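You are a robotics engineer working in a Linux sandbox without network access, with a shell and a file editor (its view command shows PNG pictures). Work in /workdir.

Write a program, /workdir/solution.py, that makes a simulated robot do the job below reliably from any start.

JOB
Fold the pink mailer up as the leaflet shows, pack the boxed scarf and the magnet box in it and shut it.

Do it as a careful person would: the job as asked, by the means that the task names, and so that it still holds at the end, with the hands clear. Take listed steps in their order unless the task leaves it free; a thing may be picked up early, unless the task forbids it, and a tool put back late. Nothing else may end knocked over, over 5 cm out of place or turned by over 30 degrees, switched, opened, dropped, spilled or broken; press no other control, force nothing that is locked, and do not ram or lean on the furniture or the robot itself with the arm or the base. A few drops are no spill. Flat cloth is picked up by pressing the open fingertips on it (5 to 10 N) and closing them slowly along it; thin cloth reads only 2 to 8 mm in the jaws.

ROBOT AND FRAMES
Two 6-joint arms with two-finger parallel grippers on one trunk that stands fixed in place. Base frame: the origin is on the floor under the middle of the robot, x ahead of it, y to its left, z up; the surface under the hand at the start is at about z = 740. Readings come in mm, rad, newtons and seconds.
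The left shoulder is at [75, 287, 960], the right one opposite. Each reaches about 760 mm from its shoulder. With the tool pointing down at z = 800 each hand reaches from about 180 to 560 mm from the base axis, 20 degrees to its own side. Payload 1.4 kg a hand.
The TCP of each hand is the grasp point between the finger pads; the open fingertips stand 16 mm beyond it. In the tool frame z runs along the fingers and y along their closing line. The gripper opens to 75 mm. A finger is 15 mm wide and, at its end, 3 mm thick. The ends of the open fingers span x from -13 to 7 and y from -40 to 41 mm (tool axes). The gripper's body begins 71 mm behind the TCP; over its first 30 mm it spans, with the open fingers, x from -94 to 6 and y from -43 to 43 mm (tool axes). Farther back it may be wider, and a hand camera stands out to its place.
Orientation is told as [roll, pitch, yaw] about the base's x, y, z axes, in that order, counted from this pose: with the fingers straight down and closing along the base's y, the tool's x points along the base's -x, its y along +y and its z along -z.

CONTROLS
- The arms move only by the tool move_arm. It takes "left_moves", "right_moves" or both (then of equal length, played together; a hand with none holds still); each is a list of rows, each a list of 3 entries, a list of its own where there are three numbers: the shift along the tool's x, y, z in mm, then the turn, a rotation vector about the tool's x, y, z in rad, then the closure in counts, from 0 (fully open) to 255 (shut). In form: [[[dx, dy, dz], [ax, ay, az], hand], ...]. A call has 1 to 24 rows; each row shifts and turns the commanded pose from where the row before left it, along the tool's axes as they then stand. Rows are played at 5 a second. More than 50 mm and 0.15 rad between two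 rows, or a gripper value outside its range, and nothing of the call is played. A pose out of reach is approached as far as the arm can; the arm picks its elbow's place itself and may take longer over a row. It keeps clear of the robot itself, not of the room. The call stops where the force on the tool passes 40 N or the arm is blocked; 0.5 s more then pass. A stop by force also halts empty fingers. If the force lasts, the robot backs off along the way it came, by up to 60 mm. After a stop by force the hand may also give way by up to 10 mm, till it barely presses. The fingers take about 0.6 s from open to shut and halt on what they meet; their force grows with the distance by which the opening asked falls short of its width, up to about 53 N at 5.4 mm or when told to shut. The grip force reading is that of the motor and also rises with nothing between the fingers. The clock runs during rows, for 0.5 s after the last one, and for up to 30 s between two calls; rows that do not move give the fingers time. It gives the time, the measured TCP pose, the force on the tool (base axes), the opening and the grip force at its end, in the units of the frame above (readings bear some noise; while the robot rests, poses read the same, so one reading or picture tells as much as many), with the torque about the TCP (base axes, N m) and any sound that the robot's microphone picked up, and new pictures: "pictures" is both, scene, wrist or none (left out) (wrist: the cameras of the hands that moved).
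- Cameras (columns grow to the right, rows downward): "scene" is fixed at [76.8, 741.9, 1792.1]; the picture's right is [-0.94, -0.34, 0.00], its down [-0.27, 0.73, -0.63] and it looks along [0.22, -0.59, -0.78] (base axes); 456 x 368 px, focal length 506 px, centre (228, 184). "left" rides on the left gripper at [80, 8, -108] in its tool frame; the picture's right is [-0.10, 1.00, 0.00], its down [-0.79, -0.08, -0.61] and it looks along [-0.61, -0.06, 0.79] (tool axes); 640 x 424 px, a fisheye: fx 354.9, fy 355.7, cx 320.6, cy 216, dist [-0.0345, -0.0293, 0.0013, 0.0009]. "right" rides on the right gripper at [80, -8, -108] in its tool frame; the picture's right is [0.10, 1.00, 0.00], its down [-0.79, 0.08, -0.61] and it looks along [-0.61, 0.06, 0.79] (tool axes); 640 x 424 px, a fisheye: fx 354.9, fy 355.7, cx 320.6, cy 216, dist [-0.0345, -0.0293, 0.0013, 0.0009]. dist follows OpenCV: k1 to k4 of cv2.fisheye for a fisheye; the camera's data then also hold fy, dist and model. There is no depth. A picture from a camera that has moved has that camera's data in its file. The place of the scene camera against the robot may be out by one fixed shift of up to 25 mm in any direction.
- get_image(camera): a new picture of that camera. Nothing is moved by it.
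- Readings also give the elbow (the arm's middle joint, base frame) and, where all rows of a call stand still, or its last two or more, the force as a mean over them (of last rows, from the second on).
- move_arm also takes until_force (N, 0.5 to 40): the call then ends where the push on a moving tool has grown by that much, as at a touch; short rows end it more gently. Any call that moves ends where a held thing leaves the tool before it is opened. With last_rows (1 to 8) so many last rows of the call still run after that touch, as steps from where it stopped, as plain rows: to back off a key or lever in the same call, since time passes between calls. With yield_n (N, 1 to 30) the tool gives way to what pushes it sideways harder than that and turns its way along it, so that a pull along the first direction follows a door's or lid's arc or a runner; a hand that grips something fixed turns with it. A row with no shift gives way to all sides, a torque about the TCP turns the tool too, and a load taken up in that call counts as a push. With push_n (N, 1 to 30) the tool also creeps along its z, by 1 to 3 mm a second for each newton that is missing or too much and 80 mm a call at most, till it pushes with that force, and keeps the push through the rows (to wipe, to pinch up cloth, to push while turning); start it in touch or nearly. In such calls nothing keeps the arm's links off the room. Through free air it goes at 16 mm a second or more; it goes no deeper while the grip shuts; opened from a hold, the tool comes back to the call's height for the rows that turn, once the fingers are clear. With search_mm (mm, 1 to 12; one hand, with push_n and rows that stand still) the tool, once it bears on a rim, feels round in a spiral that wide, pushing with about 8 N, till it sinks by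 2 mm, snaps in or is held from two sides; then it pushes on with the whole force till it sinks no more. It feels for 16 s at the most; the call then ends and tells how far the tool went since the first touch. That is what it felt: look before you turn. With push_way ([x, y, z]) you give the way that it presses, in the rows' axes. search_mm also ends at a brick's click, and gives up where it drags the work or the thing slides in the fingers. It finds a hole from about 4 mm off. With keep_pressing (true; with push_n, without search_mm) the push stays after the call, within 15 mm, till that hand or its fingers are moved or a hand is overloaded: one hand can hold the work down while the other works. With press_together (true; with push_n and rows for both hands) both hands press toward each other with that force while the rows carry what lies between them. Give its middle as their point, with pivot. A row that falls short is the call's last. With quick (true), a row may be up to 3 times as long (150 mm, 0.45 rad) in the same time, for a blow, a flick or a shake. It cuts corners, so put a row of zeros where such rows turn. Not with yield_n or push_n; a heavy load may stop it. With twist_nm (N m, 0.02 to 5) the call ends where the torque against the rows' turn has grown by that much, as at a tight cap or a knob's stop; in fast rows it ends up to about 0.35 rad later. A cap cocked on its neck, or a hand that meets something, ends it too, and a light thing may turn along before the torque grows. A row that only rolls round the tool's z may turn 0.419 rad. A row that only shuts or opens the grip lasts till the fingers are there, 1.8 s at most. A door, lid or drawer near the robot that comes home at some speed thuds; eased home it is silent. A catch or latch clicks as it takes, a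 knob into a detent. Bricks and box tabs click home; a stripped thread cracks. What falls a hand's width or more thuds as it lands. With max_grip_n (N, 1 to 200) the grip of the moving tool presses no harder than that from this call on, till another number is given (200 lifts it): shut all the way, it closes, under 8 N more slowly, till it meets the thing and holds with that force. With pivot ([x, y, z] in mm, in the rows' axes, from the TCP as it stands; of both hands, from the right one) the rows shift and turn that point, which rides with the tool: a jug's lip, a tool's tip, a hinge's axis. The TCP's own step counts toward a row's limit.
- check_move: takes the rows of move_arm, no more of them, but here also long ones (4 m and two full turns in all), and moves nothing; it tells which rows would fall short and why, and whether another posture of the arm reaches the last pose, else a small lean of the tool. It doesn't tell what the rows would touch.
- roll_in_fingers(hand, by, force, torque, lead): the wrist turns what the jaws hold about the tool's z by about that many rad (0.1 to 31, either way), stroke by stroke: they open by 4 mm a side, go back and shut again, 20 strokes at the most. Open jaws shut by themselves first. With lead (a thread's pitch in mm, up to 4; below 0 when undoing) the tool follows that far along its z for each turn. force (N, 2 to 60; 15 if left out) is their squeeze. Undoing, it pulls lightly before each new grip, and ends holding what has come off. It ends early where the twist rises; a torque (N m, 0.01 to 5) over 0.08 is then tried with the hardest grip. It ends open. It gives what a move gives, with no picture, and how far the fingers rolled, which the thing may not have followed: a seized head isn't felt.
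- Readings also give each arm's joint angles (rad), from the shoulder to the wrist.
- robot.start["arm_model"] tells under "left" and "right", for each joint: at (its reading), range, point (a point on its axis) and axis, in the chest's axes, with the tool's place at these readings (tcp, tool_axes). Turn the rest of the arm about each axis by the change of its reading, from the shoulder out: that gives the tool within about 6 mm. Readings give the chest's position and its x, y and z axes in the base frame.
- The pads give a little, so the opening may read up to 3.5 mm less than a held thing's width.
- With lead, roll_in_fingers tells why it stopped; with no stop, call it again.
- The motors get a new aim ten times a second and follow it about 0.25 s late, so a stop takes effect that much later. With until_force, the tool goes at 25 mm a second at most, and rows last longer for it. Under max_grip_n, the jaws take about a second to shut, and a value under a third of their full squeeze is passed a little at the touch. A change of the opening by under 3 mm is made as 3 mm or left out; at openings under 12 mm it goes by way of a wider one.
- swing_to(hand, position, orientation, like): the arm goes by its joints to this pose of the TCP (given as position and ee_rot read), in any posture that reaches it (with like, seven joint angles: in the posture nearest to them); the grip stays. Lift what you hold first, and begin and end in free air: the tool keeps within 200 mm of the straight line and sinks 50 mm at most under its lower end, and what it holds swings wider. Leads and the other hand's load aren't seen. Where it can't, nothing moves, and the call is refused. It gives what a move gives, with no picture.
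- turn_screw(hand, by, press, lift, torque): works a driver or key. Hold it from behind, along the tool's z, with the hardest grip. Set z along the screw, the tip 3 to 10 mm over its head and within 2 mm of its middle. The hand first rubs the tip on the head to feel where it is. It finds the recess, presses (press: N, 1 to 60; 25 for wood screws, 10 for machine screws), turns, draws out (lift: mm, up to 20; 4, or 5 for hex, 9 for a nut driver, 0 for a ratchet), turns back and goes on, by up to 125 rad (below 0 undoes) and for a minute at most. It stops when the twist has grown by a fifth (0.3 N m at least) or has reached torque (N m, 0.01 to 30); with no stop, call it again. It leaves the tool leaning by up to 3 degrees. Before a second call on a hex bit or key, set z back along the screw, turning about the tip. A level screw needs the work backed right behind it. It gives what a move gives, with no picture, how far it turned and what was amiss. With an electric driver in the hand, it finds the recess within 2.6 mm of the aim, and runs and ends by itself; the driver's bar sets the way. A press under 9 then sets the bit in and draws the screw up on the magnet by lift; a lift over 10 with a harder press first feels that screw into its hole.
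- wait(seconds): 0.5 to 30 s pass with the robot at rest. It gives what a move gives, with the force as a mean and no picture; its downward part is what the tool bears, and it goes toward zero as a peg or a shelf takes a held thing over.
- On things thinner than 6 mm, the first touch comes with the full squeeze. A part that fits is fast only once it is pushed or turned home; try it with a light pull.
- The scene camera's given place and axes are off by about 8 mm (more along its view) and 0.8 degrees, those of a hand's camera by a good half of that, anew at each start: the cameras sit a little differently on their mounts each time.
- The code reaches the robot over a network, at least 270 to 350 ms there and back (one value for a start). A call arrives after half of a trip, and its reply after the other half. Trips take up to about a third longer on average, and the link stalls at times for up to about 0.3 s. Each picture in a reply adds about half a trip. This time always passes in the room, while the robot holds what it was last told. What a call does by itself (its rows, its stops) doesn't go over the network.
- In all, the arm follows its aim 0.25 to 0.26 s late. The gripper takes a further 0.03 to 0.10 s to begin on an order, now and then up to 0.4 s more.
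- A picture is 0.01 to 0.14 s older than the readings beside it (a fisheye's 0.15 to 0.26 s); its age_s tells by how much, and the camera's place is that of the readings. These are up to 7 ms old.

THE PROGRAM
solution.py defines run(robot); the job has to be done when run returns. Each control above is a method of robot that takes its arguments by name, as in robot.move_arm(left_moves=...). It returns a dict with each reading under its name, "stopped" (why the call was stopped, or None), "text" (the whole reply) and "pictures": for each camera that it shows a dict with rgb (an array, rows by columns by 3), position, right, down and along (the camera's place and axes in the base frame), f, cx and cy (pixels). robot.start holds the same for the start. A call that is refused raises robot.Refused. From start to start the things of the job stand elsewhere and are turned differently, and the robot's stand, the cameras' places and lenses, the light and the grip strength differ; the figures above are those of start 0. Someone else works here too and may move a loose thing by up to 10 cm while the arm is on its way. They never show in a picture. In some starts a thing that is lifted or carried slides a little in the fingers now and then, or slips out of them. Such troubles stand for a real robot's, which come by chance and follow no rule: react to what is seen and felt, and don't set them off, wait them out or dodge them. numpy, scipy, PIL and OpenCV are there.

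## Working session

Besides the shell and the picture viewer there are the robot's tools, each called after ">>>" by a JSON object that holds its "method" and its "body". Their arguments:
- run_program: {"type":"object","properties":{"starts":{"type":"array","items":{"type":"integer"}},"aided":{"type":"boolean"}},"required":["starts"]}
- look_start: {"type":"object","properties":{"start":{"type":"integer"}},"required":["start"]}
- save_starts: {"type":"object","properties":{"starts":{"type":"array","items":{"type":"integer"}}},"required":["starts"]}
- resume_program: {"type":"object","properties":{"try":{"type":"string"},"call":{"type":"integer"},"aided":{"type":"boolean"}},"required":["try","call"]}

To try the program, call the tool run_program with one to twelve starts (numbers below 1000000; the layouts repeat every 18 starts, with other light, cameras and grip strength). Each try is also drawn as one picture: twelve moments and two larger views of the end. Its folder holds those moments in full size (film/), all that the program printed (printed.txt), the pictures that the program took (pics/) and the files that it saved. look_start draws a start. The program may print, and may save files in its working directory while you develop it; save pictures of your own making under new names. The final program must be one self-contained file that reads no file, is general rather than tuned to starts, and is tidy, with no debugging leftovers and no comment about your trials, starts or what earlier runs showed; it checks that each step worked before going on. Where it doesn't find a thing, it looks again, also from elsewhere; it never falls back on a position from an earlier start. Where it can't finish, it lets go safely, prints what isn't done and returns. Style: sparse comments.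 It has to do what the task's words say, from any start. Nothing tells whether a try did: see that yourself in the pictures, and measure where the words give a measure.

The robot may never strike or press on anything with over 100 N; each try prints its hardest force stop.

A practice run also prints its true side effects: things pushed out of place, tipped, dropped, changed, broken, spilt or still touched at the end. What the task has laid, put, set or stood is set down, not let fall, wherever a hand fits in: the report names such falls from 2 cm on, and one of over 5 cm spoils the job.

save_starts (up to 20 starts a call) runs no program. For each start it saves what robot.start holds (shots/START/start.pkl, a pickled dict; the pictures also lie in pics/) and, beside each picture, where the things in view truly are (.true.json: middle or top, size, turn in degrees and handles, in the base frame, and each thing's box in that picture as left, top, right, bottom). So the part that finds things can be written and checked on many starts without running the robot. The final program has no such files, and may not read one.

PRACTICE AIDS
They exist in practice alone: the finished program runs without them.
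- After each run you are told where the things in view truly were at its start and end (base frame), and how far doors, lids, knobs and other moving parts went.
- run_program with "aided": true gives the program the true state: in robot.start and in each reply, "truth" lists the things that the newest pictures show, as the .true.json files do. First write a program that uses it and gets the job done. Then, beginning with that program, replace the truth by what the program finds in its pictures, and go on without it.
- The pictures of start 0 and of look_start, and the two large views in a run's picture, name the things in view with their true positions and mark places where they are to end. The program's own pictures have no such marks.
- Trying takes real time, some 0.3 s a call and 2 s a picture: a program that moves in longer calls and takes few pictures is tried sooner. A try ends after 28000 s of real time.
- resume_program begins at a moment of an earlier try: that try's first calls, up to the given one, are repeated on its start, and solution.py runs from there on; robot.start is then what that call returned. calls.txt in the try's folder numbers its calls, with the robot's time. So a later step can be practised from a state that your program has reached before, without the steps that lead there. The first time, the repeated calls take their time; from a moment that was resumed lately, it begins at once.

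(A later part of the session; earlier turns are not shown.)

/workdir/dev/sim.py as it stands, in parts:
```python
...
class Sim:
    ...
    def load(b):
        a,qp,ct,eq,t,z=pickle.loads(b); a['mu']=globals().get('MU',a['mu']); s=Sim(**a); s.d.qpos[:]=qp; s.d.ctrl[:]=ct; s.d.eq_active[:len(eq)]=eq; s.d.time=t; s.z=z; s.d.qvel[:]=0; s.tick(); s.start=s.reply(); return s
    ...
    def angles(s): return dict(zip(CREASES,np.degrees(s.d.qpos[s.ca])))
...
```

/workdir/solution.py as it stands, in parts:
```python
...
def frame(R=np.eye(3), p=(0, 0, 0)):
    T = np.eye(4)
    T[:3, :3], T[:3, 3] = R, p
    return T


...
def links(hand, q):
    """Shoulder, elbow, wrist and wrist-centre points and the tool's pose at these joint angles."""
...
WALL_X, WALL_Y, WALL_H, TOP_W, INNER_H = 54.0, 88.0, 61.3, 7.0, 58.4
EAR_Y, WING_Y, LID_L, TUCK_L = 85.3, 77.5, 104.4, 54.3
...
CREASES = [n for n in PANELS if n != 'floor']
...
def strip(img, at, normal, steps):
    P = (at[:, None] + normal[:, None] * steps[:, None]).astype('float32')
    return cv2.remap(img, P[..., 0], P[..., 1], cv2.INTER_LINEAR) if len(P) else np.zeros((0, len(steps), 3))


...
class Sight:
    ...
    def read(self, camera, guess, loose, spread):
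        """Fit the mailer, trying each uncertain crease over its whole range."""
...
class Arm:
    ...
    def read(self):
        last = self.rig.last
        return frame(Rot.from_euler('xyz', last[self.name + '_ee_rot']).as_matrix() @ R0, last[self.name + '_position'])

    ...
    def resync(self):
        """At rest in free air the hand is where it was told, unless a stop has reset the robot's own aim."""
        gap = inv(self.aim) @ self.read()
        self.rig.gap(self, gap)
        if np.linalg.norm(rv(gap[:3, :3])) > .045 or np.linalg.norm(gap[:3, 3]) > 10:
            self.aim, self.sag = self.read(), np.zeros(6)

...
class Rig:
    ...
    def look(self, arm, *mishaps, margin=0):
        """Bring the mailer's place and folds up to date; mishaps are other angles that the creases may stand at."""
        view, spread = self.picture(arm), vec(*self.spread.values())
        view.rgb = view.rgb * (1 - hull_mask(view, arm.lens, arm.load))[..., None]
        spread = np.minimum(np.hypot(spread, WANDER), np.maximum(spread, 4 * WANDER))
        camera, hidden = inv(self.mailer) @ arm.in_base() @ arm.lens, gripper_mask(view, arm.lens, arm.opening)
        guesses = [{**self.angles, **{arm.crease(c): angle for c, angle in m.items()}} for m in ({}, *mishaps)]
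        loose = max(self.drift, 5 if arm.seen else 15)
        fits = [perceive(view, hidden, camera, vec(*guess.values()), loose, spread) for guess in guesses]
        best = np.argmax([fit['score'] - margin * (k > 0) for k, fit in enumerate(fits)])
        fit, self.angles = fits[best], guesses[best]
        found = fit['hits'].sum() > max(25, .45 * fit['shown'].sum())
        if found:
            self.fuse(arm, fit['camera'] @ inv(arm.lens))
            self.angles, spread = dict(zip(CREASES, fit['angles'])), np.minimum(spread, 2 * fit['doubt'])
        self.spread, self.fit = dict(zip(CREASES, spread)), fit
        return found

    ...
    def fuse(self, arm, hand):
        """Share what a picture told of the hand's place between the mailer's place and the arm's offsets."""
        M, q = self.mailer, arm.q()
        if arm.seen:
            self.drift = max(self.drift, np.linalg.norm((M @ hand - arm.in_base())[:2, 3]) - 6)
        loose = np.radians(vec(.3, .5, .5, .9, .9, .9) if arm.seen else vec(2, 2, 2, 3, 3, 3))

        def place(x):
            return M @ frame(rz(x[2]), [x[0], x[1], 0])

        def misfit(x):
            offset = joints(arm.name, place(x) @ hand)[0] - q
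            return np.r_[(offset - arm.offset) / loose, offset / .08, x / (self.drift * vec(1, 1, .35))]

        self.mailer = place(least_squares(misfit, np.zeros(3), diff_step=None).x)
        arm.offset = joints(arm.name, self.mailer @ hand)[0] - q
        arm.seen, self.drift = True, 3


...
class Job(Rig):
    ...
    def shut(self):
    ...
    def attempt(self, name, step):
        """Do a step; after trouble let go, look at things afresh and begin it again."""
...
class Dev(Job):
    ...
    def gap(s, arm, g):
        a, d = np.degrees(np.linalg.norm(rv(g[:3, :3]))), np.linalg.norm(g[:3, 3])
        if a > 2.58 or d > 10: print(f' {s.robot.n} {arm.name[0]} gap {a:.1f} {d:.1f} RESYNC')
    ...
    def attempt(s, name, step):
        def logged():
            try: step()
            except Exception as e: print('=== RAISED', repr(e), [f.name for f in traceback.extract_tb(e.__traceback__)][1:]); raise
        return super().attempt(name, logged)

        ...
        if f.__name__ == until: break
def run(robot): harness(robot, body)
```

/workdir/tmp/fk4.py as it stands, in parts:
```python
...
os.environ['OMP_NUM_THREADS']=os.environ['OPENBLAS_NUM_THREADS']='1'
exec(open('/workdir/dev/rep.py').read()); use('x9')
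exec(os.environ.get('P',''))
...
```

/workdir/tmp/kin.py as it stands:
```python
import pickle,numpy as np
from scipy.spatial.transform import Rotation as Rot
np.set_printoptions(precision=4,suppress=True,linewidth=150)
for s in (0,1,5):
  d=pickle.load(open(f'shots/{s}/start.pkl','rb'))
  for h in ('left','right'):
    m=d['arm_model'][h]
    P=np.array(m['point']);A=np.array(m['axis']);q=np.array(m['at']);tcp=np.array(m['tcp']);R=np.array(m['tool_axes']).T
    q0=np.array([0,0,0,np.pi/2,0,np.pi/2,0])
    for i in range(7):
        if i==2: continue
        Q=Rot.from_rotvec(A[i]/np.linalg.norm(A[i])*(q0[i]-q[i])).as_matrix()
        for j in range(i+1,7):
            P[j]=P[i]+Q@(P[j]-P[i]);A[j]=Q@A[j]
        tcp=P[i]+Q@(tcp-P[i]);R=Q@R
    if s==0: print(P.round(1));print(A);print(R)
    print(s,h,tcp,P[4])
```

```bash
cd /workdir; cat dev/kin.py dev/cam.py; sed -n 40,60p dev/model.py; cat dev/eye.py
```

```text
import math
import re
import numpy as np
import cv2
from scipy.optimize import least_squares
from scipy.spatial.transform import Rotation as Rot

R0 = np.diag([-1.0, 1.0, -1.0])
SIDE = {'left': 1, 'right': -1}
LIMITS = np.array([[-2.583, 3.019], [-1.536, 2.059], [0.035, 3.054],
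                   [-1.536, 1.536], [0.035, 3.107], [-2.059, 2.059]])
FORE, FORE_UP = math.hypot(245, 60), math.atan2(60, 245)


def vec(*a):
    return np.array(a, float)


def unit(v):
    return np.asarray(v, float) / np.linalg.norm(v)


def rm(v):
    return cv2.Rodrigues(np.asarray(v, float))[0]


def rv(R):
    return Rot.from_matrix(R).as_rotvec()


def rx(deg):
    return rm([math.radians(deg), 0, 0])


def ry(deg):
    return rm([0, math.radians(deg), 0])


def rz(deg):
    return rm([0, 0, math.radians(deg)])


def frame(R=np.eye(3), p=(0, 0, 0)):
    T = np.eye(4)
    T[:3, :3], T[:3, 3] = R, p
    return T


def inv(T):
    return frame(T[:3, :3].T, -T[:3, :3].T @ T[:3, 3])


def apply(T, pts):
    return np.asarray(pts, float) @ T[:3, :3].T + T[:3, 3]


def links(hand, q):
    """Shoulder, elbow, wrist and wrist-centre points and the tool's pose at these joint angles."""
    s = SIDE[hand]
    R = rm([0, 0, -s * q[0]])
    shoulder = vec(60, 300 * s, 960) + R @ [20, 0, 0]
    R = R @ rm([0, q[1], 0])
    elbow = shoulder + R @ [0, 0, 264]
    R = R @ rm([0, q[2] - math.pi / 2, 0])
    wrist = elbow + R @ [245, 0, 60]
    R = R @ rm([0, q[3], 0])
    centre = wrist + R @ [74, 0, 0]
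    R = R @ rm([0, 0, s * (q[4] - math.pi / 2)]) @ rm([-s * q[5], 0, 0]) @ ry(90)
    return shoulder, elbow, wrist, centre, frame(R, centre + R @ [44, 0, 166.3])


def joints(hand, T):
    """Joint angles for a tool pose and their least distance from a limit (below 0: out of reach)."""
    s = SIDE[hand]
    R = T[:3, :3]
    w = T[:3, 3] - R @ [44, 0, 166.3] - [60, 300 * s, 960]
    az = math.atan2(w[1], w[0])
    L = rm([0, 0, -az]) @ R
    z = L[:, 2]
    pitch = math.atan2(-z[2], z[0])
    yaw = math.asin(np.clip(z[1], -1, 1))
    x = (rm([0, pitch, 0]) @ rm([0, 0, yaw])).T @ L[:, 0]
    roll = math.atan2(x[1], -x[2])
    r = math.hypot(w[0], w[1]) - 20 - 74 * math.cos(pitch)
    h = w[2] + 74 * math.sin(pitch)
    d = math.hypot(r, h)
    c = (d * d - 264 ** 2 - FORE ** 2) / (2 * 264 * FORE)
    bend = math.acos(np.clip(c, -1, 1))
    q1 = math.atan2(r, h) - math.atan2(FORE * math.sin(bend), 264 + FORE * math.cos(bend))
    q2 = bend + FORE_UP
    q = vec(-s * az, q1, q2, pitch - q1 - q2 + math.pi / 2, math.pi / 2 + s * yaw, -s * roll)
    slack = min((q - LIMITS[:, 0]).min(), (LIMITS[:, 1] - q).min(), (508 - d) / 100)
    return q, slack


class View:
    """A picture with its lens and its place as the robot reads it."""

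    def __init__(self, pic):
        self.rgb = np.asarray(pic['rgb'])
        self.f = vec(pic['f'], pic.get('fy', pic['f']))
        self.c = vec(pic['cx'], pic['cy'])
        self.dist = pic.get('dist') if pic.get('model') == 'fisheye' else None
        u, _, vt = np.linalg.svd(np.c_[pic['right'], pic['down'], pic['along']])
        self.pose = frame(u @ vt, pic['position'])

    def bend(self, t):
        k, u = self.dist, t * t
        return t * (1 + u * (k[0] + u * (k[1] + u * (k[2] + u * k[3]))))

    def project(self, p):
        if self.dist is None:
            return p[..., :2] / np.maximum(p[..., 2:], 1) * self.f + self.c
        r = np.hypot(p[..., 0], p[..., 1]) + 1e-9
        t = np.minimum(np.arctan2(r, p[..., 2]), 1.45)
        return p[..., :2] * (self.bend(t) / r)[..., None] * self.f + self.c

    def rays(self, px):
        m = (np.asarray(px, float) - self.c) / self.f
        if self.dist is None:
            d = np.concatenate([m, np.ones_like(m[..., :1])], -1)
            return d / np.linalg.norm(d, axis=-1, keepdims=True)
        r = np.hypot(m[..., 0], m[..., 1]) + 1e-9
        grid = np.linspace(0, 1.45, 600)
        t = np.interp(r, self.bend(grid), grid)
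        return np.concatenate([m * (np.sin(t) / r)[..., None], np.cos(t)[..., None]], -1)
def part(name, s):
    return name + ('L' if s > 0 else 'R')


PANELS = die_line()
CREASES = [n for n in PANELS if n != 'floor']


def fold(angles):
    """Each panel's move from the flat blank to these crease angles (degrees)."""
    out = {'floor': np.eye(4)}
    for name in CREASES:
        parent, at, axis, _ = PANELS[name]
        R, p = rm(vec(*axis, 0) * math.radians(angles.get(name, 0))), vec(*at, CARD / 2)
        out[name] = out[parent] @ frame(R, p - R @ p)
    return out


NAMES = list(PANELS)
SLOTS = [vec((17.6 * a, 79.3 * b, 1), (38.9 * a, 79.3 * b, 1), (38.9 * a, 83.5 * b, 1), (17.6 * a, 83.5 * b, 1))
         for a in (1, -1) for b in (1, -1)]


def rim_samples(pitch=4.5):
    """Rows of panel, x, y, outward normal, and the panel across a crease (-1 at a cut edge, -2 at a slot)."""
    rows = []
    loops = [(name, vec(*PANELS[name][3]), 1) for name in NAMES] + [('floor', slot, -1) for slot in SLOTS]
    for name, loop, sense in loops:
        ends = np.roll(loop, -1, 0)
        turn = sense * np.sign((loop[:, 0] * ends[:, 1] - loop[:, 1] * ends[:, 0]).sum())
        near = [n for n in NAMES if name == PANELS[n][0] or n == PANELS[name][0]]
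        for a, b in zip(loop, ends):
            d = b[:2] - a[:2]
            out, count = unit([d[1], -d[0]]) * turn, max(1, round(np.linalg.norm(d) / pitch))
            for k in range(count):
                p = a[:2] + d * (k + .5) / count
                across = [NAMES.index(n) for n in near if not a[2] and
                          cv2.pointPolygonTest(np.float32(PANELS[n][3])[:, :2].copy(), tuple(p + out), False) > 0]
                rows.append([NAMES.index(name), *p, *out, across[0] if across else -1 if sense > 0 else -2])
    return np.array(rows)


def half_planes():
    out = np.tile(vec(0, 0, -1), (len(NAMES), 12, 1))
    for k, name in enumerate(NAMES):
        hull = cv2.convexHull(np.float32(PANELS[name][3])[:, :2].copy())[:, 0].astype(float)
        for i, (a, b) in enumerate(zip(hull, np.roll(hull, -1, 0))):
            n = unit([b[1] - a[1], a[0] - b[0]])
            out[k, i] = *n, -n @ a
    return out


def lineage(name):
    return [] if name == 'floor' else [name] + lineage(PANELS[name][0])


RIM, BOUNDS = rim_samples(), half_planes()
OWNER, ACROSS = RIM[:, 0].astype(int), RIM[:, 5].astype(int)
MOST = np.array([92 if c.rstrip('LR') in ('front', 'back', 'outer') else 180 for c in CREASES])
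MOVES = np.array([[c in lineage(n) for c in CREASES] for n in NAMES])


def crossings(eye, points, F):
    """For each panel, how far beyond each point (mm) the sight line meets it; nan where it misses."""
    e = np.einsum('kji,kj->ki', F[:, :3, :3], eye - F[:, :3, 3]) - [0, 0, CARD / 2]
    far = np.linalg.norm(points - eye, axis=1)
    d = ((points - eye) / far[:, None]) @ F[:, :3, :3]
    t = -e[:, None, 2] / (d[..., 2] + 1e-9)
    at = e[:, None, :2] + d[..., :2] * t[..., None]
    inside = (at @ BOUNDS[:, :, :2].transpose(0, 2, 1) + BOUNDS[:, None, :, 2]).max(-1) < 0
    return np.where(inside & (t > 0), t - far, np.nan)


def strip(img, at, normal, steps):
    P = (at[:, None] + normal[:, None] * steps[:, None]).astype('float32')
    return cv2.remap(img, P[..., 0], P[..., 1], cv2.INTER_LINEAR) if len(P) else np.zeros((0, len(steps), 3))


def glare(rgb):
    """1 where the picture is white all round."""
    return cv2.erode(np.uint8(rgb.min(-1) > 246), np.ones((11, 11)))


class Sight:
    """Fits the camera's place and the crease angles to the mailer's edges in one picture."""

    def __init__(self, view):
        self.view = view
        rgb = cv2.GaussianBlur(view.rgb.astype('float32'), (0, 0), .7)
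        dark = (rgb.max(-1) < 80) & (rgb[..., 0] - rgb[..., 1] < 16)
        dark = cv2.morphologyEx(dark.astype('uint8'), cv2.MORPH_OPEN, np.ones((7, 7)))
        blind = cv2.dilate(dark, np.ones((7, 7))) | glare(rgb)
        blind[:3], blind[-3:], blind[:, :3], blind[:, -3:] = 1, 1, 1, 1
        r, g, b = np.moveaxis(rgb, -1, 0)
        pinkness = (r - g + np.minimum(b - g, 0)) * np.maximum(1, 320 / (r + g + 30))
        self.layers = np.dstack([pinkness, g, 1 - blind]).astype('float32')

    def outline(self, camera, angles):
        """The rim samples that should show as edges, their places and what lies behind them."""
        F = np.array(list(fold(dict(zip(CREASES, angles))).values()))
        eye, R = camera[:3, 3], F[OWNER, :3, :3]
        height = np.einsum('ki,ki->k', F[:, :3, 2], eye - F[:, :3, 3]) - CARD / 2
        local = np.c_[RIM[:, 1:3], CARD * (height[OWNER] > 0)]
        P = np.einsum('nij,nj->ni', R, local) + F[OWNER, :3, 3]
        out = np.einsum('nij,nj->ni', R[:, :, :2], RIM[:, 3:5])
        along = np.cross(out, R[:, :, 2])
        ray = P - eye
        far = np.linalg.norm(ray, axis=1)
        side = np.cross(along, ray)
        side *= (np.sign((side * out).sum(1)) / np.linalg.norm(side, axis=1))[:, None]
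        keep = (ACROSS < 0) | (height[OWNER] * height[ACROSS] < 0)
        keep &= (abs(height[OWNER]) > .1 * far) & (ray @ camera[:3, 2] > .3 * far)
        i = np.flatnonzero(keep)
        inner = crossings(eye, P[i] - .8 * out[i], F)
        inner[OWNER[i], np.arange(len(i))] = np.nan
        i = i[~(inner < 1).any(0)]
        beyond = crossings(eye, P[i] + 2.5 * side[i], F)
        clear = ~(beyond < -3).any(0)
        bare = np.isnan(beyond).all(0) | (ACROSS[i] == -2)
        faced = (ACROSS[i] == -1) & ((ray[i] * out[i]).sum(1) < -.35 * far[i])
        i, bare, faced = i[clear], bare[clear], faced[clear]
        return i, local[i], along[i], side[i], bare | faced

    def place(self, camera, angles, i, local):
        F = np.array(list(fold(dict(zip(CREASES, angles))).values()))
        P = np.einsum('nij,nj->ni', F[OWNER[i], :3, :3], local) + F[OWNER[i], :3, 3]
        return F, P, self.view.project(apply(inv(camera), P))

    def match(self, camera, angles, reach):
        i, local, along, side, pink = self.outline(camera, angles)
        _, P, at = self.place(camera, angles, i, local)
        t, s = (self.view.project(apply(inv(camera), P + d)) - at for d in (along, side))
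        n = np.c_[-t[:, 1], t[:, 0]] / (np.linalg.norm(t, axis=1)[:, None] + 1e-9)
        n *= np.sign((n * s).sum(1))[:, None]
        steps = np.arange(-reach - 1, reach + 1.01, .5)
        g = strip(self.layers, at, n, steps)
        drop = g[:, :-4] - g[:, 4:]
        edge = np.where(pink[:, None], drop[..., 0] / 14 + drop[..., 1].clip(0) / 50, np.hypot(drop[..., 0], drop[..., 1]) / 9)
        edge *= (g[:, 2:-2, 2] > .9) & (g[:, :-4, 0] > 5)
        k = np.clip((np.sqrt(np.maximum(edge, 0)) * (1 - .4 * (steps[2:-2] / reach) ** 2)).argmax(1), 1, edge.shape[1] - 2)
        lo, mid, hi = (edge[np.arange(len(i)), k + d] for d in (-1, 0, 1))
        off = steps[2:-2][k] + .5 * np.clip((hi - lo) / (2 * (2 * mid - hi - lo) + 1e-6), -.5, .5)
        shown = g[:, len(steps) // 2, 2] > .9
        return i, local, n, at + n * off[:, None], off, (mid > 1) * np.where(pink, 1, .5), shown * np.where(pink, 1, .5)

    def fit(self, camera, angles, loose, spread, reaches, guess=None):
        """loose: how far the camera may be out (mm); spread: how far each angle may be from its guess (degrees)."""
        first, guess = camera, angles if guess is None else guess
        sigma = np.r_[[loose * .004] * 3, [loose] * 3, spread]
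        for reach in reaches:
            i, local, n, found, _, weight, _ = self.match(camera, angles, reach)
            for _ in range(3):
                F, P, at = self.place(camera, angles, i, local)
                r = ((at - found) * n).sum(1)
                grad = np.stack([((self.view.project(apply(inv(camera), P + d)) - at) * n).sum(1)
                                 for d in np.eye(3) * .1], 1) * 10
                axes = np.array([F[k + 1, :3, :3] @ [*PANELS[c][2], 0] for k, c in enumerate(CREASES)])
                hinges = np.array([apply(F[k + 1], [*PANELS[c][1], CARD / 2]) for k, c in enumerate(CREASES)])
                bend = np.cross(P, grad) @ axes.T - grad @ np.cross(axes, hinges).T
                J = np.c_[-np.cross(P - camera[:3, 3], grad), -grad, np.radians(bend) * MOVES[OWNER[i]]]
                w = weight / (1 + (r / (reach / 5)) ** 2) / (reach / 2) ** 2
                error = np.r_[rv(camera[:3, :3] @ first[:3, :3].T), camera[:3, 3] - first[:3, 3], angles - guess]
                H = J.T @ (J * w[:, None]) + np.diag(sigma ** -2)
                x = np.linalg.solve(H, -J.T @ (r * w) - error / sigma ** 2)
                camera, angles = frame(rm(x[:3]) @ camera[:3, :3], camera[:3, 3] + x[3:6]), angles + x[6:]
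        i, _, _, _, off, weight, shown = self.match(camera, angles, 3)
        hits = weight * (abs(off) < 1.3)
        return dict(camera=camera, angles=angles, doubt=np.sqrt(np.diag(np.linalg.inv(H)))[6:],
                    hits=np.bincount(OWNER[i], hits, len(NAMES)), shown=np.bincount(OWNER[i], shown, len(NAMES)))

    def score(self, camera, angles, near=2.5):
        *_, off, weight, shown = self.match(camera, angles, 5)
        return 1.6 * weight @ (1 - (off / near) ** 2 / 2).clip(0) - .6 * shown.sum()

    def read(self, camera, guess, loose, spread):
        """Fit the mailer, trying each uncertain crease over its whole range."""
        fit = self.fit(camera, guess, loose, spread.clip(0, 8), (30, 20, 12, 8, 5))
        camera, angles = fit['camera'], np.where(fit['angles'] > MOST, guess, fit['angles'])
        for k in np.flatnonzero(spread > 5):
            trials = np.tile(angles, (1 + round(spread[k] * 1.6), 1))
            trials[1:, k] = (guess[k] + spread[k] * np.linspace(-2.4, 2.4, len(trials) - 1)).clip(None, MOST[k])
            angles = max(trials, key=lambda a: self.score(camera, a) - ((a[k] - guess[k]) / spread[k]) ** 2)
        fit = self.fit(camera, angles, loose, spread, (8, 5, 3, 3), guess)
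        return {**fit, 'score': self.score(fit['camera'], fit['angles'], 1.5)}


def nominal_lens(s):
    along = unit([-.6088, -.0596 * s, .7911])
    right = unit([-.0975 * s, .9952, 0])
    right = unit(right - along * (right @ along))
    return frame(np.c_[right, np.cross(along, right), along], [80, 7.8 * s + 1, -107.5])


def finger_outline(opening):
    corners = vec((9.1, 21.6, -58), (9.1, 21.4, -52), (9.1, 6, -15.2), (9.1, 1.44, 10.75), (9.1, -.9, 10.75),
                  (-2.9, -.9, 10.75), (-32.8, .15, -25))
    rows = []
    for s in (1, -1):
        V = (corners + [0, opening / 2, 0]) * [1, s, 1]
        for a, b, n in zip(V, V[1:], (3, 14, 10, 1, 4, 14) if opening > 30 else (3, 14, 10, 1)):
            rows += [np.r_[a + (b - a) * (k + 1) / (n + 1), unit(b - a) * s] for k in range(n)]
    return np.array(rows)


def find_lens(s, shots):
    """The camera's place on the gripper, from the fingers' outline in (picture, opening) pairs."""
    base = nominal_lens(s)

    def lens(x):
        return frame(rm(x[:3] * .002) @ base[:3, :3], base[:3, 3] + x[3:])

    def shown(view, rows, x):
        at = view.project(apply(inv(lens(x)), rows[:, :3]))
        t = view.project(apply(inv(lens(x)), rows[:, :3] + rows[:, 3:])) - at
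        n = np.c_[-t[:, 1], t[:, 0]] / np.linalg.norm(t, axis=1)[:, None]
        return at + n * .55, n

    def misfit(x, matches):
        return np.concatenate([((shown(view, rows, x)[0] - found) * n).sum(1) * good
                               for view, rows, found, n, good in matches] + [x * .25])

    x = np.zeros(6)
    for reach in (26, 14, 8, 5, 3):
        matches, steps = [], np.arange(-reach, reach + .01, .25)
        for view, opening in shots:
            rows = finger_outline(opening)
            at, n = shown(view, rows, x)
            g = strip(cv2.GaussianBlur(view.rgb.astype('float32'), (0, 0), .7), at, n, steps)
            rise = g[:, 6:] - g[:, :-6]
            edge = np.linalg.norm(rise, axis=-1) * (rise.sum(-1) > 0)
            matches.append((view, rows, at + n * steps[3:-3][edge.argmax(1)][:, None], n, edge.max(1) > 20))
        x = least_squares(misfit, x, loss='soft_l1', f_scale=reach / 8, args=(matches,)).x
    return lens(x)


def hull_mask(view, lens, solids):
    """1 where these convex solids, each given by its corners in the tool's frame, show in the hand's camera."""
    mask = np.zeros(view.rgb.shape[:2], 'uint8')
    for V in solids:
        at = view.project(apply(inv(lens), (V[:, None] + V).reshape(-1, 3) / 2))
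        cv2.fillConvexPoly(mask, cv2.convexHull(at.round().astype('int32')), 1)
    return cv2.dilate(mask, np.ones((5, 5)))


def gripper_mask(view, lens, opening):
    finger = vec((9.5, -1, 13), (9.5, 2, 13), (-4, -1, 13), (-4, 2, 13), (9.5, -1, -20), (9.5, 7, -20), (-38, -1, -20),
                 (-38, 7, -20), (9.5, -1, -58), (9.5, 22, -52), (-97, -1, -50), (-97, 22, -50))
    body = vec(*[(x, y, z) for x in (-95, 8) for y in (-47, 47) for z in (-62, -85)])
    fingers = [(half + [0, opening / 2, 0]) * [1, s, 1] for s in (1, -1) for half in (finger[:8], finger[4:])]
    return hull_mask(view, lens, [body, *fingers])


def is_pink(rgb):
    r, g, b = np.moveaxis(np.asarray(rgb, 'float32'), -1, 0)
    reddish = (r - g > np.minimum(.12 * g + 3, 11 + (255 - r) / 2)) & (r > 70) & (r + 3 > b)
    return reddish & ((r * b > 1.1 * g * g) | (b >= g - (r - 240).clip(0)))


def spot(view, camera, hidden, size, around, reach):
    """The place of a box's top face within reach of a point at its height, and how well each of its edges shows."""
    layers = np.dstack([cv2.GaussianBlur(view.rgb.astype('float32'), (0, 0), .8), 1 - hidden]).astype('float32')
    to_camera, pitch = inv(camera), 2.0

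    def sample(P):
        at = view.project(apply(to_camera, P)).astype('float32')
        return cv2.remap(layers, at[..., 0], at[..., 1], cv2.INTER_LINEAR)

    def contrast(inside, outside):
        """How much brighter the inside is or, where glare evens that out, how much less green."""
        d = (inside - outside)[..., :3]
        return np.maximum((d / (inside[..., :3] + 30)).max(-1), d @ np.float32([.5, -1, .5]) / 75 * (outside[..., 1] > 170))

    def step(inside, outside):
        known = np.minimum(inside[..., 3], outside[..., 3]) > .9
        return np.float32(known * (np.clip(contrast(inside, outside) / .08, 0, 1) - is_pink(inside[..., :3]) - .5))

    half = [round(s / 2 / pitch) for s in size[:2]]
    n = int(reach / pitch) + half[0]
    grid, best = np.mgrid[-n:n + 1, -n:n + 1, :1][..., 0].transpose(1, 2, 0) * pitch, (-9,)
    for yaw in range(0, 180, 6):
        P = grid @ rz(yaw).T + around
        plan, sides = sample(P), []
        for axis in (0, 1):
            window = (2 * half[1] - 2, 1) if axis == 0 else (1, 2 * half[0] - 2)
            for s in (1, -1):
                edge = step(np.roll(plan, 2 * s, axis), np.roll(plan, -2 * s, axis))
                sides.append(np.roll(cv2.blur(edge, window), -s * half[axis], axis))
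        score = cv2.blur(np.mean(sides, 0) + np.min(sides, 0), (3, 3)) - 9 * (np.linalg.norm(grid, axis=-1) > reach)
        k = np.unravel_index(score.argmax(), score.shape)
        best = max(best, (score[k], yaw, *P[k]))
    t = np.linspace(-.9, .9, 14)
    rim = np.array([np.r_[a * size[0] / 2, b * size[1] / 2, 0, normal] for s in (1, -1) for u in t
                    for a, b, normal in ((s, u, (s, 0, 0)), (u, s, (0, s, 0)))])

    def place(x):
        return frame(rz(x[0]), x[1:])

    def profile(x, steps):
        return sample(apply(place(x), rim[:, None, :3] + rim[:, None, 3:] * steps[:, None]))

    def misfit(x, found, weight):
        d = (found - camera[:3, 3]) @ place(x)[:3, :3]
        eye = apply(inv(place(x)), camera[:3, 3])
        off = ((eye - d * eye[2] / d[:, 2:] - rim[:, :3]) * rim[:, 3:]).sum(1)
        return np.r_[off * weight, (x[3] - around[2]) / 4]

    x = vec(*best[1:])
    for width in (7, 4, 3):
        steps = np.arange(-width - 1, width + 1.1, .5)
        g = profile(x, steps)
        rise = contrast(g[:, :-4], g[:, 4:]) * (np.minimum(g[:, :-4, 3], g[:, 4:, 3]) > .9)
        found = apply(place(x), rim[:, :3] + rim[:, 3:] * steps[2:-2][rise.argmax(1), None])
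        x = least_squares(misfit, x, loss='cauchy', f_scale=width / 4, args=(found, rise.max(1) > .03)).x
    sides = step(*profile(x, vec(-2.5, 2.5)).transpose(1, 0, 2)).reshape(2, -1, 2).mean(1)
    return place(x), np.sort(sides.ravel())


def slippage(before, after, lens, hidden, top, size):
    """The move of a held box in its own frame between two pictures, told by the print on its top."""
    def detail(view):
        gray = view.rgb.astype('float32').mean(-1) + 20
        return (cv2.GaussianBlur(gray, (0, 0), 2) / cv2.GaussianBlur(gray, (0, 0), 7) - 1).clip(-.1, .1) * (1 - hidden)

    def plan(image, move, extra):
        x, y = size[1] // 2 - 6, size[0] // 2 - 8 + extra
        P = np.mgrid[-x:x + 1, -y:y + 1, :1][..., 0].transpose(1, 2, 0)
        at = before.project(apply(inv(lens) @ top @ move, P)).astype('float32')
        return cv2.remap(image, at[..., 0], at[..., 1], cv2.INTER_LINEAR)

    pattern, image, best = plan(detail(before), np.eye(4), 0), detail(after), (.4, np.eye(4))
    for move in [frame(rx(pitch), UP * up) for pitch in range(-36, 37, 3) for up in range(-18, 11, 2)]:
        likeness = cv2.matchTemplate(plan(image, move, 45), pattern, cv2.TM_CCOEFF_NORMED)[0]
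        if likeness.max() > best[0]:
            best = likeness.max(), move @ frame(p=(0, likeness.argmax() - 45, 0))
    return best[1]


def silhouette(angles):
    """Points round each panel of the mailer at these crease angles."""
    F = fold(angles)
    loops = [np.array(PANELS[n][3])[:, :2] for n in NAMES]
    loops = [np.c_[np.stack([a, (a + np.roll(a, -1, 0)) / 2], 1).reshape(-1, 2), np.full(2 * len(a), CARD / 2)] for a in loops]
    return np.vstack([apply(F[n], a) for n, a in zip(NAMES, loops)]), np.cumsum([len(a) for a in loops])[:-1]


class Shade:
    """Compares the mailer's silhouette with the pink in a picture, taken from this place in the mailer's frame."""

    def __init__(self, view, camera, hidden=0):
        self.view, self.camera, self.shrink = view, camera, 2 if view.dist is None else 4
        r, g, b = np.moveaxis(cv2.GaussianBlur(view.rgb.astype('float32'), (0, 0), 1), -1, 0)
        pale = (g > 170) & (r > g + 4) & (b > g - 4)
        unclear = (view.rgb.max(-1) < 75) | (view.rgb.min(-1) > 246)
        vote = np.float32((1 - hidden) * np.select([is_pink(view.rgb), pale, unclear], [1, .3, 0], -1))
        self.vote = cv2.resize(vote, None, fx=1 / self.shrink, fy=1 / self.shrink, interpolation=cv2.INTER_AREA)
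        self.total = float(self.vote.clip(0).sum()) + 200

    def share(self, move, shape):
        at = (self.view.project(apply(inv(self.camera) @ move, shape[0])) + .5) / self.shrink - .5
        mask = np.zeros(self.vote.shape, 'uint8')
        for loop in np.split((at.clip(-999, 999) * 8).astype('int32'), shape[1]):
            cv2.fillPoly(mask, [loop], 1, shift=3)
        inside = self.vote[mask > 0]
        return float(inside.clip(0).sum() / (self.total - 2 * inside.clip(None, 0).sum()))


def seek(shades, angles, reach, turns):
    """The move of the mailer on the table that suits these pictures best, and the share of their pink it explains."""
    shape = silhouette(angles)

    def move(x):
        return frame(rz(x[2]), [x[0], x[1], 0])

    def score(x):
        return np.mean([shade.share(move(x), shape) for shade in shades])

    def climb(x):
        for size in (12, 12, 12, 6, 6, 6, 3, 3, 3, 1.5, 1.5):
            x = max(x + size * np.r_[np.zeros((1, 3)), np.diag([1, 1, .4]), -np.diag([1, 1, .4])], key=score)
        return x

    xs, ys = (np.arange(-far, far + 1, 30) for far in reach)
    coarse = sorted((vec(x, y, turn) for x in xs for y in ys for turn in turns), key=score)
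    x = max(map(climb, coarse[-4:]), key=score)
    return move(x), score(x)


def perceive(view, hidden, camera, guess, loose, spread):
    """The best reading of a picture: from the expected place or, if that suits badly, from the silhouette's."""
    sight = Sight(view)
    fit = sight.read(camera, guess, loose, spread)
    if loose > 10 or fit['hits'].sum() < .7 * fit['shown'].sum():
        move, _ = seek([Shade(view, camera, hidden)], dict(zip(CREASES, guess)), (60, 60), (-24, -12, 0, 12, 24))
        other = sight.read(inv(move) @ camera, guess, 8, spread)
        if other['score'] > fit['score'] + 4 + np.linalg.norm(move[:2, 3]) / loose:
            return other
    return fit
```

```bash
cd /workdir; cat > mkfinal.py <<'EOF'
import re,ast
D='/workdir/dev/'
parts=[open(D+f+'.py').read().strip('\n') for f in ('kin','cam','model','eye','rig','job')]
s='"""Fold the pink mailer, pack the boxed scarf and the magnet box in it and shut it."""\n'+'\n\n\n'.join(parts)+'''


def run(robot):
    job = Job(robot)
    steps = job.steps()
    for k, (name, step) in enumerate(steps.items()):
        if not job.attempt(name, step):
            print('Not done: ' + '; '.join(list(steps)[k:]))
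            return
    print('The mailer is folded, packed and shut.')
'''
def sub(a,b,n=1):
    global s
    assert s.count(a)==n,(a,s.count(a))
    s=s.replace(a,b)
s=re.sub(r'\n *self\.note\(.*','',s)
sub('        self.rig.gap(self, gap)\n','')
sub('self.spread, self.fit = dict(zip(CREASES, spread)), fit','self.spread = dict(zip(CREASES, spread))')
s,n=re.subn(r'\n    def rays\(self.*?(?=\n\n\n)','',s,flags=re.S); assert n==1
s=re.sub(r'\n{4,}','\n\n\n',s)
sub('import re\nimport numpy as np\nimport cv2\n','import re\n\nimport cv2\nimport numpy as np\n')
sub('''    """Shoulder, elbow, wrist and wrist-centre points and the tool's pose at these joint angles."""''','''    """The tool's pose at these joint angles."""''')
sub('return shoulder, elbow, wrist, centre, frame(','return frame(')
s=re.sub(r'links\(((?:[^()]|\((?:[^()]|\([^()]*\))*\))*)\)\[-1\]',r'tool_pose(\1)',s)
sub('def links(','def tool_pose(')
assert 'links(' not in s
sub(', diff_step=None','')
open('/workdir/solution.py','w').write(s)
t=ast.parse(s)
names=[n.name for n in ast.walk(t) if isinstance(n,(ast.FunctionDef,ast.ClassDef))]+[x.id for n in t.body if isinstance(n,ast.Assign) for g in n.targets for x in ast.walk(g) if isinstance(x,ast.Name)]
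print('unused:',[n for n in set(names) if len(re.findall(r'\b'+n+r'\b',s))<2])
print('lines',s.count('\n'),'longest',max(map(len,s.split('\n'))))
EOF
python mkfinal.py; python -m pyflakes solution.py 2>&1 | head; grep -n "note\|self.fit\b\|\.gap\|truth\|open(" solution.py; grep -n "#" solution.py; python -c "
import solution; print('ok')"
```

```text
unused: ['INNER_H', 'run', 'TUCK_L', 'WALL_Y', 'LID_L', 'TOP_W', 'WALL_H']
lines 1791 longest 127
python3.13: No module named pyflakes
334:        fit = self.fit(camera, guess, loose, spread.clip(0, 8), (30, 20, 12, 8, 5))
340:        fit = self.fit(camera, angles, loose, spread, (8, 5, 3, 3), guess)
1716:    def reopen(self, arm):
1737:                    self.reopen(arm)
121:# The mailer's die line in its own frame: origin under the middle of the floor panel, x toward the lid.
893:# ear angle, then the tool's ahead, inward and camera bearing
896:# the inner fingertip's x, y and z, the tool's ahead and inward lean and the opening
905:# angles of the lid and its tuck flap
ok
```

```bash
cd /workdir; python - <<'EOF'
s=open('mkfinal.py').read()
s=s.replace("sub(', diff_step=None','')","""sub(', diff_step=None','')
sub('WALL_X, WALL_Y, WALL_H, TOP_W, INNER_H = 54.0, 88.0, 61.3, 7.0, 58.4\\nEAR_Y, WING_Y, LID_L, TUCK_L = 85.3, 77.5, 104.4, 54.3','WALL_X, EAR_Y, WING_Y = 54.0, 85.3, 77.5')""")
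s+='''
import builtins,dis,types,importlib.util
sp=importlib.util.spec_from_file_location('solution','/workdir/solution.py'); m=importlib.util.module_from_spec(sp); sp.loader.exec_module(m)
def walk(c):
    yield c
    for k in c.co_consts:
        if isinstance(k,types.CodeType): yield from walk(k)
print('undefined:',{i.argval for c in walk(compile(s,'s','exec')) for i in dis.get_instructions(c) if i.opname=='LOAD_GLOBAL' and not hasattr(m,i.argval) and not hasattr(builtins,i.argval)})
attrs={n.attr for n in ast.walk(t) if isinstance(n,ast.Attribute) and isinstance(n.value,ast.Name) and n.value.id in('self','arm','job') and isinstance(n.ctx,ast.Load)}
known={n.attr for n in ast.walk(t) if isinstance(n,ast.Attribute) and isinstance(n.ctx,ast.Store)}|set(names)
print('unknown attributes:',attrs-known)
'''
open('mkfinal.py','w').write(s)
EOF
python mkfinal.py; rm -rf __pycache__; cp solution.py tmp/final_1.py; python - <<'EOF'
import pickle,glob,sys
sys.dont_write_bytecode=True
sys.path.insert(0,'/workdir')
import solution as S, numpy as np
f=sorted(glob.glob('/workdir/shots/*/start.pkl'))[0]
st=pickle.load(open(f,'rb'))
class R:
    start=st
    class Refused(Exception): pass
    def get_image(s,camera): return st
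    def move_arm(s,**k): print('move',[ (n,len(v)) for n,v in k.items() if 'moves' in n]); raise SystemExit
S.run(R())
EOF
diff <(sed -n '/^class Job/,$p' dev/job.py | grep -v "self.note(") <(sed -n '/^class Job/,/^def run/p' solution.py) | head; sed -n 1,14p solution.py; sed -n 100,128p solution.py
```

```text
unused: ['run']
lines 1790 longest 127
undefined: set()
unknown attributes: set()
move [('left_moves', 10), ('right_moves', 10)]
837a838,840
> 
> 
> def run(robot):
"""Fold the pink mailer, pack the boxed scarf and the magnet box in it and shut it."""
import math
import re

import cv2
import numpy as np
from scipy.optimize import least_squares
from scipy.spatial.transform import Rotation as Rot

R0 = np.diag([-1.0, 1.0, -1.0])
SIDE = {'left': 1, 'right': -1}
LIMITS = np.array([[-2.583, 3.019], [-1.536, 2.059], [0.035, 3.054],
                   [-1.536, 1.536], [0.035, 3.107], [-2.059, 2.059]])
FORE, FORE_UP = math.hypot(245, 60), math.atan2(60, 245)

    def __init__(self, pic):
        self.rgb = np.asarray(pic['rgb'])
        self.f = vec(pic['f'], pic.get('fy', pic['f']))
        self.c = vec(pic['cx'], pic['cy'])
        self.dist = pic.get('dist') if pic.get('model') == 'fisheye' else None
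        u, _, vt = np.linalg.svd(np.c_[pic['right'], pic['down'], pic['along']])
        self.pose = frame(u @ vt, pic['position'])

    def bend(self, t):
        k, u = self.dist, t * t
        return t * (1 + u * (k[0] + u * (k[1] + u * (k[2] + u * k[3]))))

    def project(self, p):
        if self.dist is None:
            return p[..., :2] / np.maximum(p[..., 2:], 1) * self.f + self.c
        r = np.hypot(p[..., 0], p[..., 1]) + 1e-9
        t = np.minimum(np.arctan2(r, p[..., 2]), 1.45)
        return p[..., :2] * (self.bend(t) / r)[..., None] * self.f + self.c


# The mailer's die line in its own frame: origin under the middle of the floor panel, x toward the lid.
CARD = 2.7
TABLE = 740.0
WALL_X, EAR_Y, WING_Y = 54.0, 85.3, 77.5


def die_line():
    """name: (parent, point on the crease, crease axis, outline); a third number 1 starts a cut edge."""
```

>>> {"method": "run_program", "body": {"starts": [1015,1016,1017,1018,1019,1020,1021,1022,1023,1024,1025,1026]}}

```text
start 1015: the program ran to its end; ended at 1700 s after 799 calls; force stops 0; side effects: none; picture: runs/049_start1015/film.png
truly, at the start (base frame, mm): pink mailer middle [381.0, -130.0, 741.0], turned -90.0 degrees; boxed scarf middle [431.0, 229.0, 749.0], turned -64.0 degrees; pink mailer inside top [385.0, -130.0, 743.0], turned -90.0 degrees; magnet box middle [430.0, -450.0, 748.0], turned -90.0 degrees; pink mailer left front ear middle [298.0, -21.0, 741.0], turned to -0.0 degrees (shut 90.0, open 0.0); pink mailer right front ear middle [298.0, -239.0, 741.0], turned to -0.0 degrees (shut 90.0, open 0.0); pink mailer right wall top middle [381.0, -283.0, 741.0], turned to 0.0 degrees (shut 90.0, open 0.0); pink mailer right outer wall middle [381.0, -249.0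, 741.0], turned to -0.0 degrees (shut 90.0, open 0.0); pink mailer left wall top middle [381.0, 23.0, 741.0], turned to 0.0 degrees (shut 90.0, open 0.0); pink mailer left outer wall middle [381.0, -11.0, 741.0], turned to -0.0 degrees (shut 90.0, open 0.0); pink mailer right inner wall middle [381.0, -316.0, 741.0], turned to 0.0 degrees (shut 90.0, open 0.0); pink mailer left inner wall middle [381.0, 56.0, 741.0], turned to 0.0 degrees (shut 90.0, open 0.0); pink mailer front wall middle [297.0, -130.0, 741.0], turned to 0.0 degrees (shut 90.0, open 0.0); pink mailer right back ear middle [464.0, -239.0, 741.0], turned to 0.0 degrees (shut 90.0, open 0.0); pink mailer left back ear middle [464.0, -21.0, 741.0], turned to 0.0 degrees (shut 90.0, open 0.0); pink mailer back wall middle [466.0, -130.0, 741.0], turned to -0.0 degrees (shut 90.0, open 0.0)
truly, at the end (base frame, mm): magnet box middle [477.0, -35.0, 769.0], turned -67.0 degrees; pink mailer right wall top middle [511.0, -112.0, 803.0], turned to 85.3 degrees (shut 90.0, open 0.0); pink mailer left wall top middle [441.0, 43.0, 802.0], turned to 93.4 degrees (shut 90.0, open 0.0); pink mailer right outer wall middle [512.0, -115.0, 772.0], turned to 89.6 degrees (shut 90.0, open 0.0); pink mailer right inner wall middle [509.0, -109.0, 773.0], turned to 94.0 degrees (shut 90.0, open 0.0); pink mailer left outer wall middle [440.0, 46.0, 772.0], turned to 89.6 degrees (shut 90.0, open 0.0); pink mailer left inner wall middle [443.0, 40.0, 772.0], turned to 85.9 degrees (shut 90.0, open 0.0); pink mailer left lid wing middle [446.0, 35.0, 778.0], turned to 93.2 degrees (shut 90.0, open 0.0); pink mailer lid middle [476.0, -34.0, 800.0], turned to 91.5 degrees (shut 90.0, open 0.0); pink mailer front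 wall middle [426.0, -57.0, 772.0], turned to 89.4 degrees (shut 90.0, open 0.0); pink mailer tuck flap middle [429.0, -56.0, 771.0], turned to 88.1 degrees (shut 90.0, open 0.0); pink mailer back wall middle [525.0, -13.0, 772.0], turned to 91.0 degrees (shut 90.0, open 0.0); mailer leaflet middle [825.0, -204.0, 873.0], turned -89.0 degrees
truly, parts that move: pink mailer left front ear turns from 90 (shut) to 0 (open) degrees: -0 at the start, -34.1 to 153.1 on the way, 89.5 at the end; pink mailer right front ear turns from 90 (shut) to 0 (open) degrees: -0 at the start, -42.5 to 159.7 on the way, 89.5 at the end; pink mailer right wall top turns from 90 (shut) to 0 (open) degrees: 0 at the start, -0.4 to 98.9 on the way, 85.3 at the end; pink mailer right outer wall turns from 90 (shut) to 0 (open) degrees: -0 at the start, -0 to 90.4 on the way, 89.6 at the end; pink mailer left wall top turns from 90 (shut) to 0 (open) degrees: 0 at the start, 0 to 98.7 on the way, 93.4 at the end; pink mailer left outer wall turns from 90 (shut) to 0 (open) degrees: -0 at the start, -0.1 to 90.5 on the way, 89.6 at the end; pink mailer right inner wall turns from 90 (shut) to 0 (open) degrees: 0 at the start, -1.6 to 110.1 on the way, 94 at the end; pink mailer left inner wall turns from 90 (shut) to 0 (open) degrees: 0 at the start, -0.7 to 110.4 on the way, 85.9 at the end
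The mailer is folded, packed and shut.

start 1016: the program ran to its end; ended at 1226 s after 593 calls; force stops 7, the hardest at 43 N; side effects: none; picture: runs/049_start1016/film.png
truly, at the start (base frame, mm): pink mailer middle [331.0, -80.0, 741.0], turned -90.0 degrees; boxed scarf middle [367.0, 272.0, 749.0], turned -106.0 degrees; pink mailer inside top [335.0, -80.0, 743.0], turned -90.0 degrees; magnet box middle [371.0, -405.0, 748.0], turned -70.0 degrees; pink mailer left front ear middle [248.0, 29.0, 741.0], turned to -0.0 degrees (shut 90.0, open 0.0); pink mailer right front ear middle [248.0, -189.0, 741.0], turned to -0.0 degrees (shut 90.0, open 0.0); pink mailer right outer wall middle [331.0, -199.0, 741.0], turned to -0.0 degrees (shut 90.0, open 0.0); pink mailer left outer wall middle [331.0, 39.0, 741.0], turned to -0.0 degrees (shut 90.0, open 0.0); pink mailer left wall top middle [331.0, 73.0, 741.0], turned to 0.0 degrees (shut 90.0, open 0.0); pink mailer right wall top middle [331.0, -233.0, 741.0], turned to 0.0 degrees (shut 90.0, open 0.0); pink mailer left inner wall middle [331.0, 106.0, 741.0], turned to 0.0 degrees (shut 90.0, open 0.0); pink mailer right inner wall middle [331.0, -266.0, 741.0], turned to 0.0 degrees (shut 90.0, open 0.0); pink mailer front wall middle [247.0, -80.0, 741.0], turned to 0.0 degrees (shut 90.0, open 0.0); pink mailer right back ear middle [414.0, -189.0, 741.0], turned to 0.0 degrees (shut 90.0, open 0.0); pink mailer left back ear middle [414.0, 29.0, 741.0], turned to 0.0 degrees (shut 90.0, open 0.0); pink mailer back wall middle [416.0, -80.0, 741.0], turned to -0.0 degrees (shut 90.0, open 0.0)
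truly, at the end (base frame, mm): pink mailer middle [403.0, -2.0, 741.0], turned -92.0 degrees; boxed scarf middle [406.0, 1.0, 752.0], turned -92.0 degrees; pink mailer inside top [407.0, -2.0, 743.0], turned -92.0 degrees; magnet box middle [406.0, -14.0, 769.0], turned -91.0 degrees; pink mailer left wall top middle [406.0, 84.0, 802.0], turned to 91.6 degrees (shut 90.0, open 0.0); pink mailer right wall top middle [400.0, -87.0, 803.0], turned to 83.4 degrees (shut 90.0, open 0.0); pink mailer left outer wall middle [407.0, 87.0, 772.0], turned to 89.5 degrees (shut 90.0, open 0.0); pink mailer right outer wall middle [400.0, -90.0, 772.0], turned to 89.6 degrees (shut 90.0, open 0.0); pink mailer left inner wall middle [406.0, 80.0, 772.0], turned to 87.7 degrees (shut 90.0, open 0.0); pink mailer right inner wall middle [400.0, -83.0, 773.0], turned to 95.9 degrees (shut 90.0, open 0.0); pink mailer left lid wing middle [407.0, 73.0, 778.0], turned to 96.1 degrees (shut 90.0, open 0.0); pink mailer right lid wing middle [401.0, -76.0, 778.0], turned to 96.2 degrees (shut 90.0, open 0.0); pink mailer lid middle [404.0, -2.0, 800.0], turned to 91.4 degrees (shut 90.0, open 0.0); pink mailer front wall middle [349.0, 1.0, 772.0], turned to 89.4 degrees (shut 90.0, open 0.0); pink mailer tuck flap middle [352.0, 0.0, 771.0], turned to 88.2 degrees (shut 90.0, open 0.0); pink mailer back wall middle [456.0, -4.0, 772.0], turned to 91.0 degrees (shut 90.0, open 0.0)
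truly, parts that move: pink mailer left front ear turns from 90 (shut) to 0 (open) degrees: -0 at the start, -33.4 to 155.4 on the way, 89.5 at the end; pink mailer right front ear turns from 90 (shut) to 0 (open) degrees: -0 at the start, -41.7 to 167.7 on the way, 89.5 at the end; pink mailer right outer wall turns from 90 (shut) to 0 (open) degrees: -0 at the start, -0 to 90.4 on the way, 89.6 at the end; pink mailer left outer wall turns from 90 (shut) to 0 (open) degrees: -0 at the start, -0 to 90.5 on the way, 89.5 at the end; pink mailer left wall top turns from 90 (shut) to 0 (open) degrees: 0 at the start, -0.1 to 99 on the way, 91.6 at the end; pink mailer right wall top turns from 90 (shut) to 0 (open) degrees: 0 at the start, 0 to 98.9 on the way, 83.4 at the end; pink mailer left inner wall turns from 90 (shut) to 0 (open) degrees: 0 at the start, -0.9 to 110.5 on the way, 87.7 at the end; pink mailer right inner wall turns from 90 (shut) to 0 (open) degrees: 0 at the start, -0.9 to 110.2 on the way, 95.9 at the end
Trying to raise the back wall: the mailer is not where it was
Trying to raise the back wall: the mailer is not where it was
The mailer is folded, packed and shut.

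start 1017: the program ran to its end; ended at 1052 s after 518 calls; force stops 0; side effects: none; picture: runs/049_start1017/film.png
truly, at the start (base frame, mm): pink mailer middle [381.0, 70.0, 741.0], turned -90.0 degrees; boxed scarf middle [460.0, 415.0, 749.0], turned -60.0 degrees; pink mailer inside top [385.0, 70.0, 743.0], turned -90.0 degrees; magnet box middle [408.0, -241.0, 748.0], turned -82.0 degrees; pink mailer left front ear middle [298.0, 179.0, 741.0], turned to -0.0 degrees (shut 90.0, open 0.0); pink mailer right front ear middle [298.0, -39.0, 741.0], turned to -0.0 degrees (shut 90.0, open 0.0); pink mailer left outer wall middle [381.0, 189.0, 741.0], turned to -0.0 degrees (shut 90.0, open 0.0); pink mailer left wall top middle [381.0, 223.0, 741.0], turned to 0.0 degrees (shut 90.0, open 0.0); pink mailer front wall middle [297.0, 70.0, 741.0], turned to 0.0 degrees (shut 90.0, open 0.0); pink mailer right outer wall middle [381.0, -49.0, 741.0], turned to -0.0 degrees (shut 90.0, open 0.0); pink mailer right wall top middle [381.0, -83.0, 741.0], turned to 0.0 degrees (shut 90.0, open 0.0); pink mailer left inner wall middle [381.0, 256.0, 741.0], turned to 0.0 degrees (shut 90.0, open 0.0); pink mailer right inner wall middle [381.0, -116.0, 741.0], turned to 0.0 degrees (shut 90.0, open 0.0); pink mailer left back ear middle [464.0, 179.0, 741.0], turned to 0.0 degrees (shut 90.0, open 0.0); pink mailer right back ear middle [464.0, -39.0, 741.0], turned to 0.0 degrees (shut 90.0, open 0.0); pink mailer back wall middle [466.0, 70.0, 741.0], turned to -0.0 degrees (shut 90.0, open 0.0)
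truly, at the end (base frame, mm): pink mailer left wall top middle [401.0, 91.0, 803.0], turned to 81.9 degrees (shut 90.0, open 0.0); pink mailer right wall top middle [405.0, -79.0, 802.0], turned to 92.6 degrees (shut 90.0, open 0.0); pink mailer left outer wall middle [401.0, 94.0, 772.0], turned to 89.6 degrees (shut 90.0, open 0.0); pink mailer right outer wall middle [405.0, -83.0, 772.0], turned to 89.6 degrees (shut 90.0, open 0.0); pink mailer left inner wall middle [401.0, 87.0, 773.0], turned to 97.4 degrees (shut 90.0, open 0.0); pink mailer left lid wing middle [402.0, 80.0, 779.0], turned to 96.0 degrees (shut 90.0, open 0.0); pink mailer right inner wall middle [405.0, -76.0, 772.0], turned to 86.7 degrees (shut 90.0, open 0.0); pink mailer right lid wing middle [405.0, -69.0, 779.0], turned to 96.1 degrees (shut 90.0, open 0.0); pink mailer lid middle [403.0, 6.0, 801.0], turned to 90.5 degrees (shut 90.0, open 0.0); pink mailer tuck flap middle [352.0, 5.0, 773.0], turned to 89.1 degrees (shut 90.0, open 0.0); pink mailer front wall middle [349.0, 5.0, 772.0], turned to 89.4 degrees (shut 90.0, open 0.0); pink mailer back wall middle [456.0, 7.0, 772.0], turned to 91.0 degrees (shut 90.0, open 0.0)
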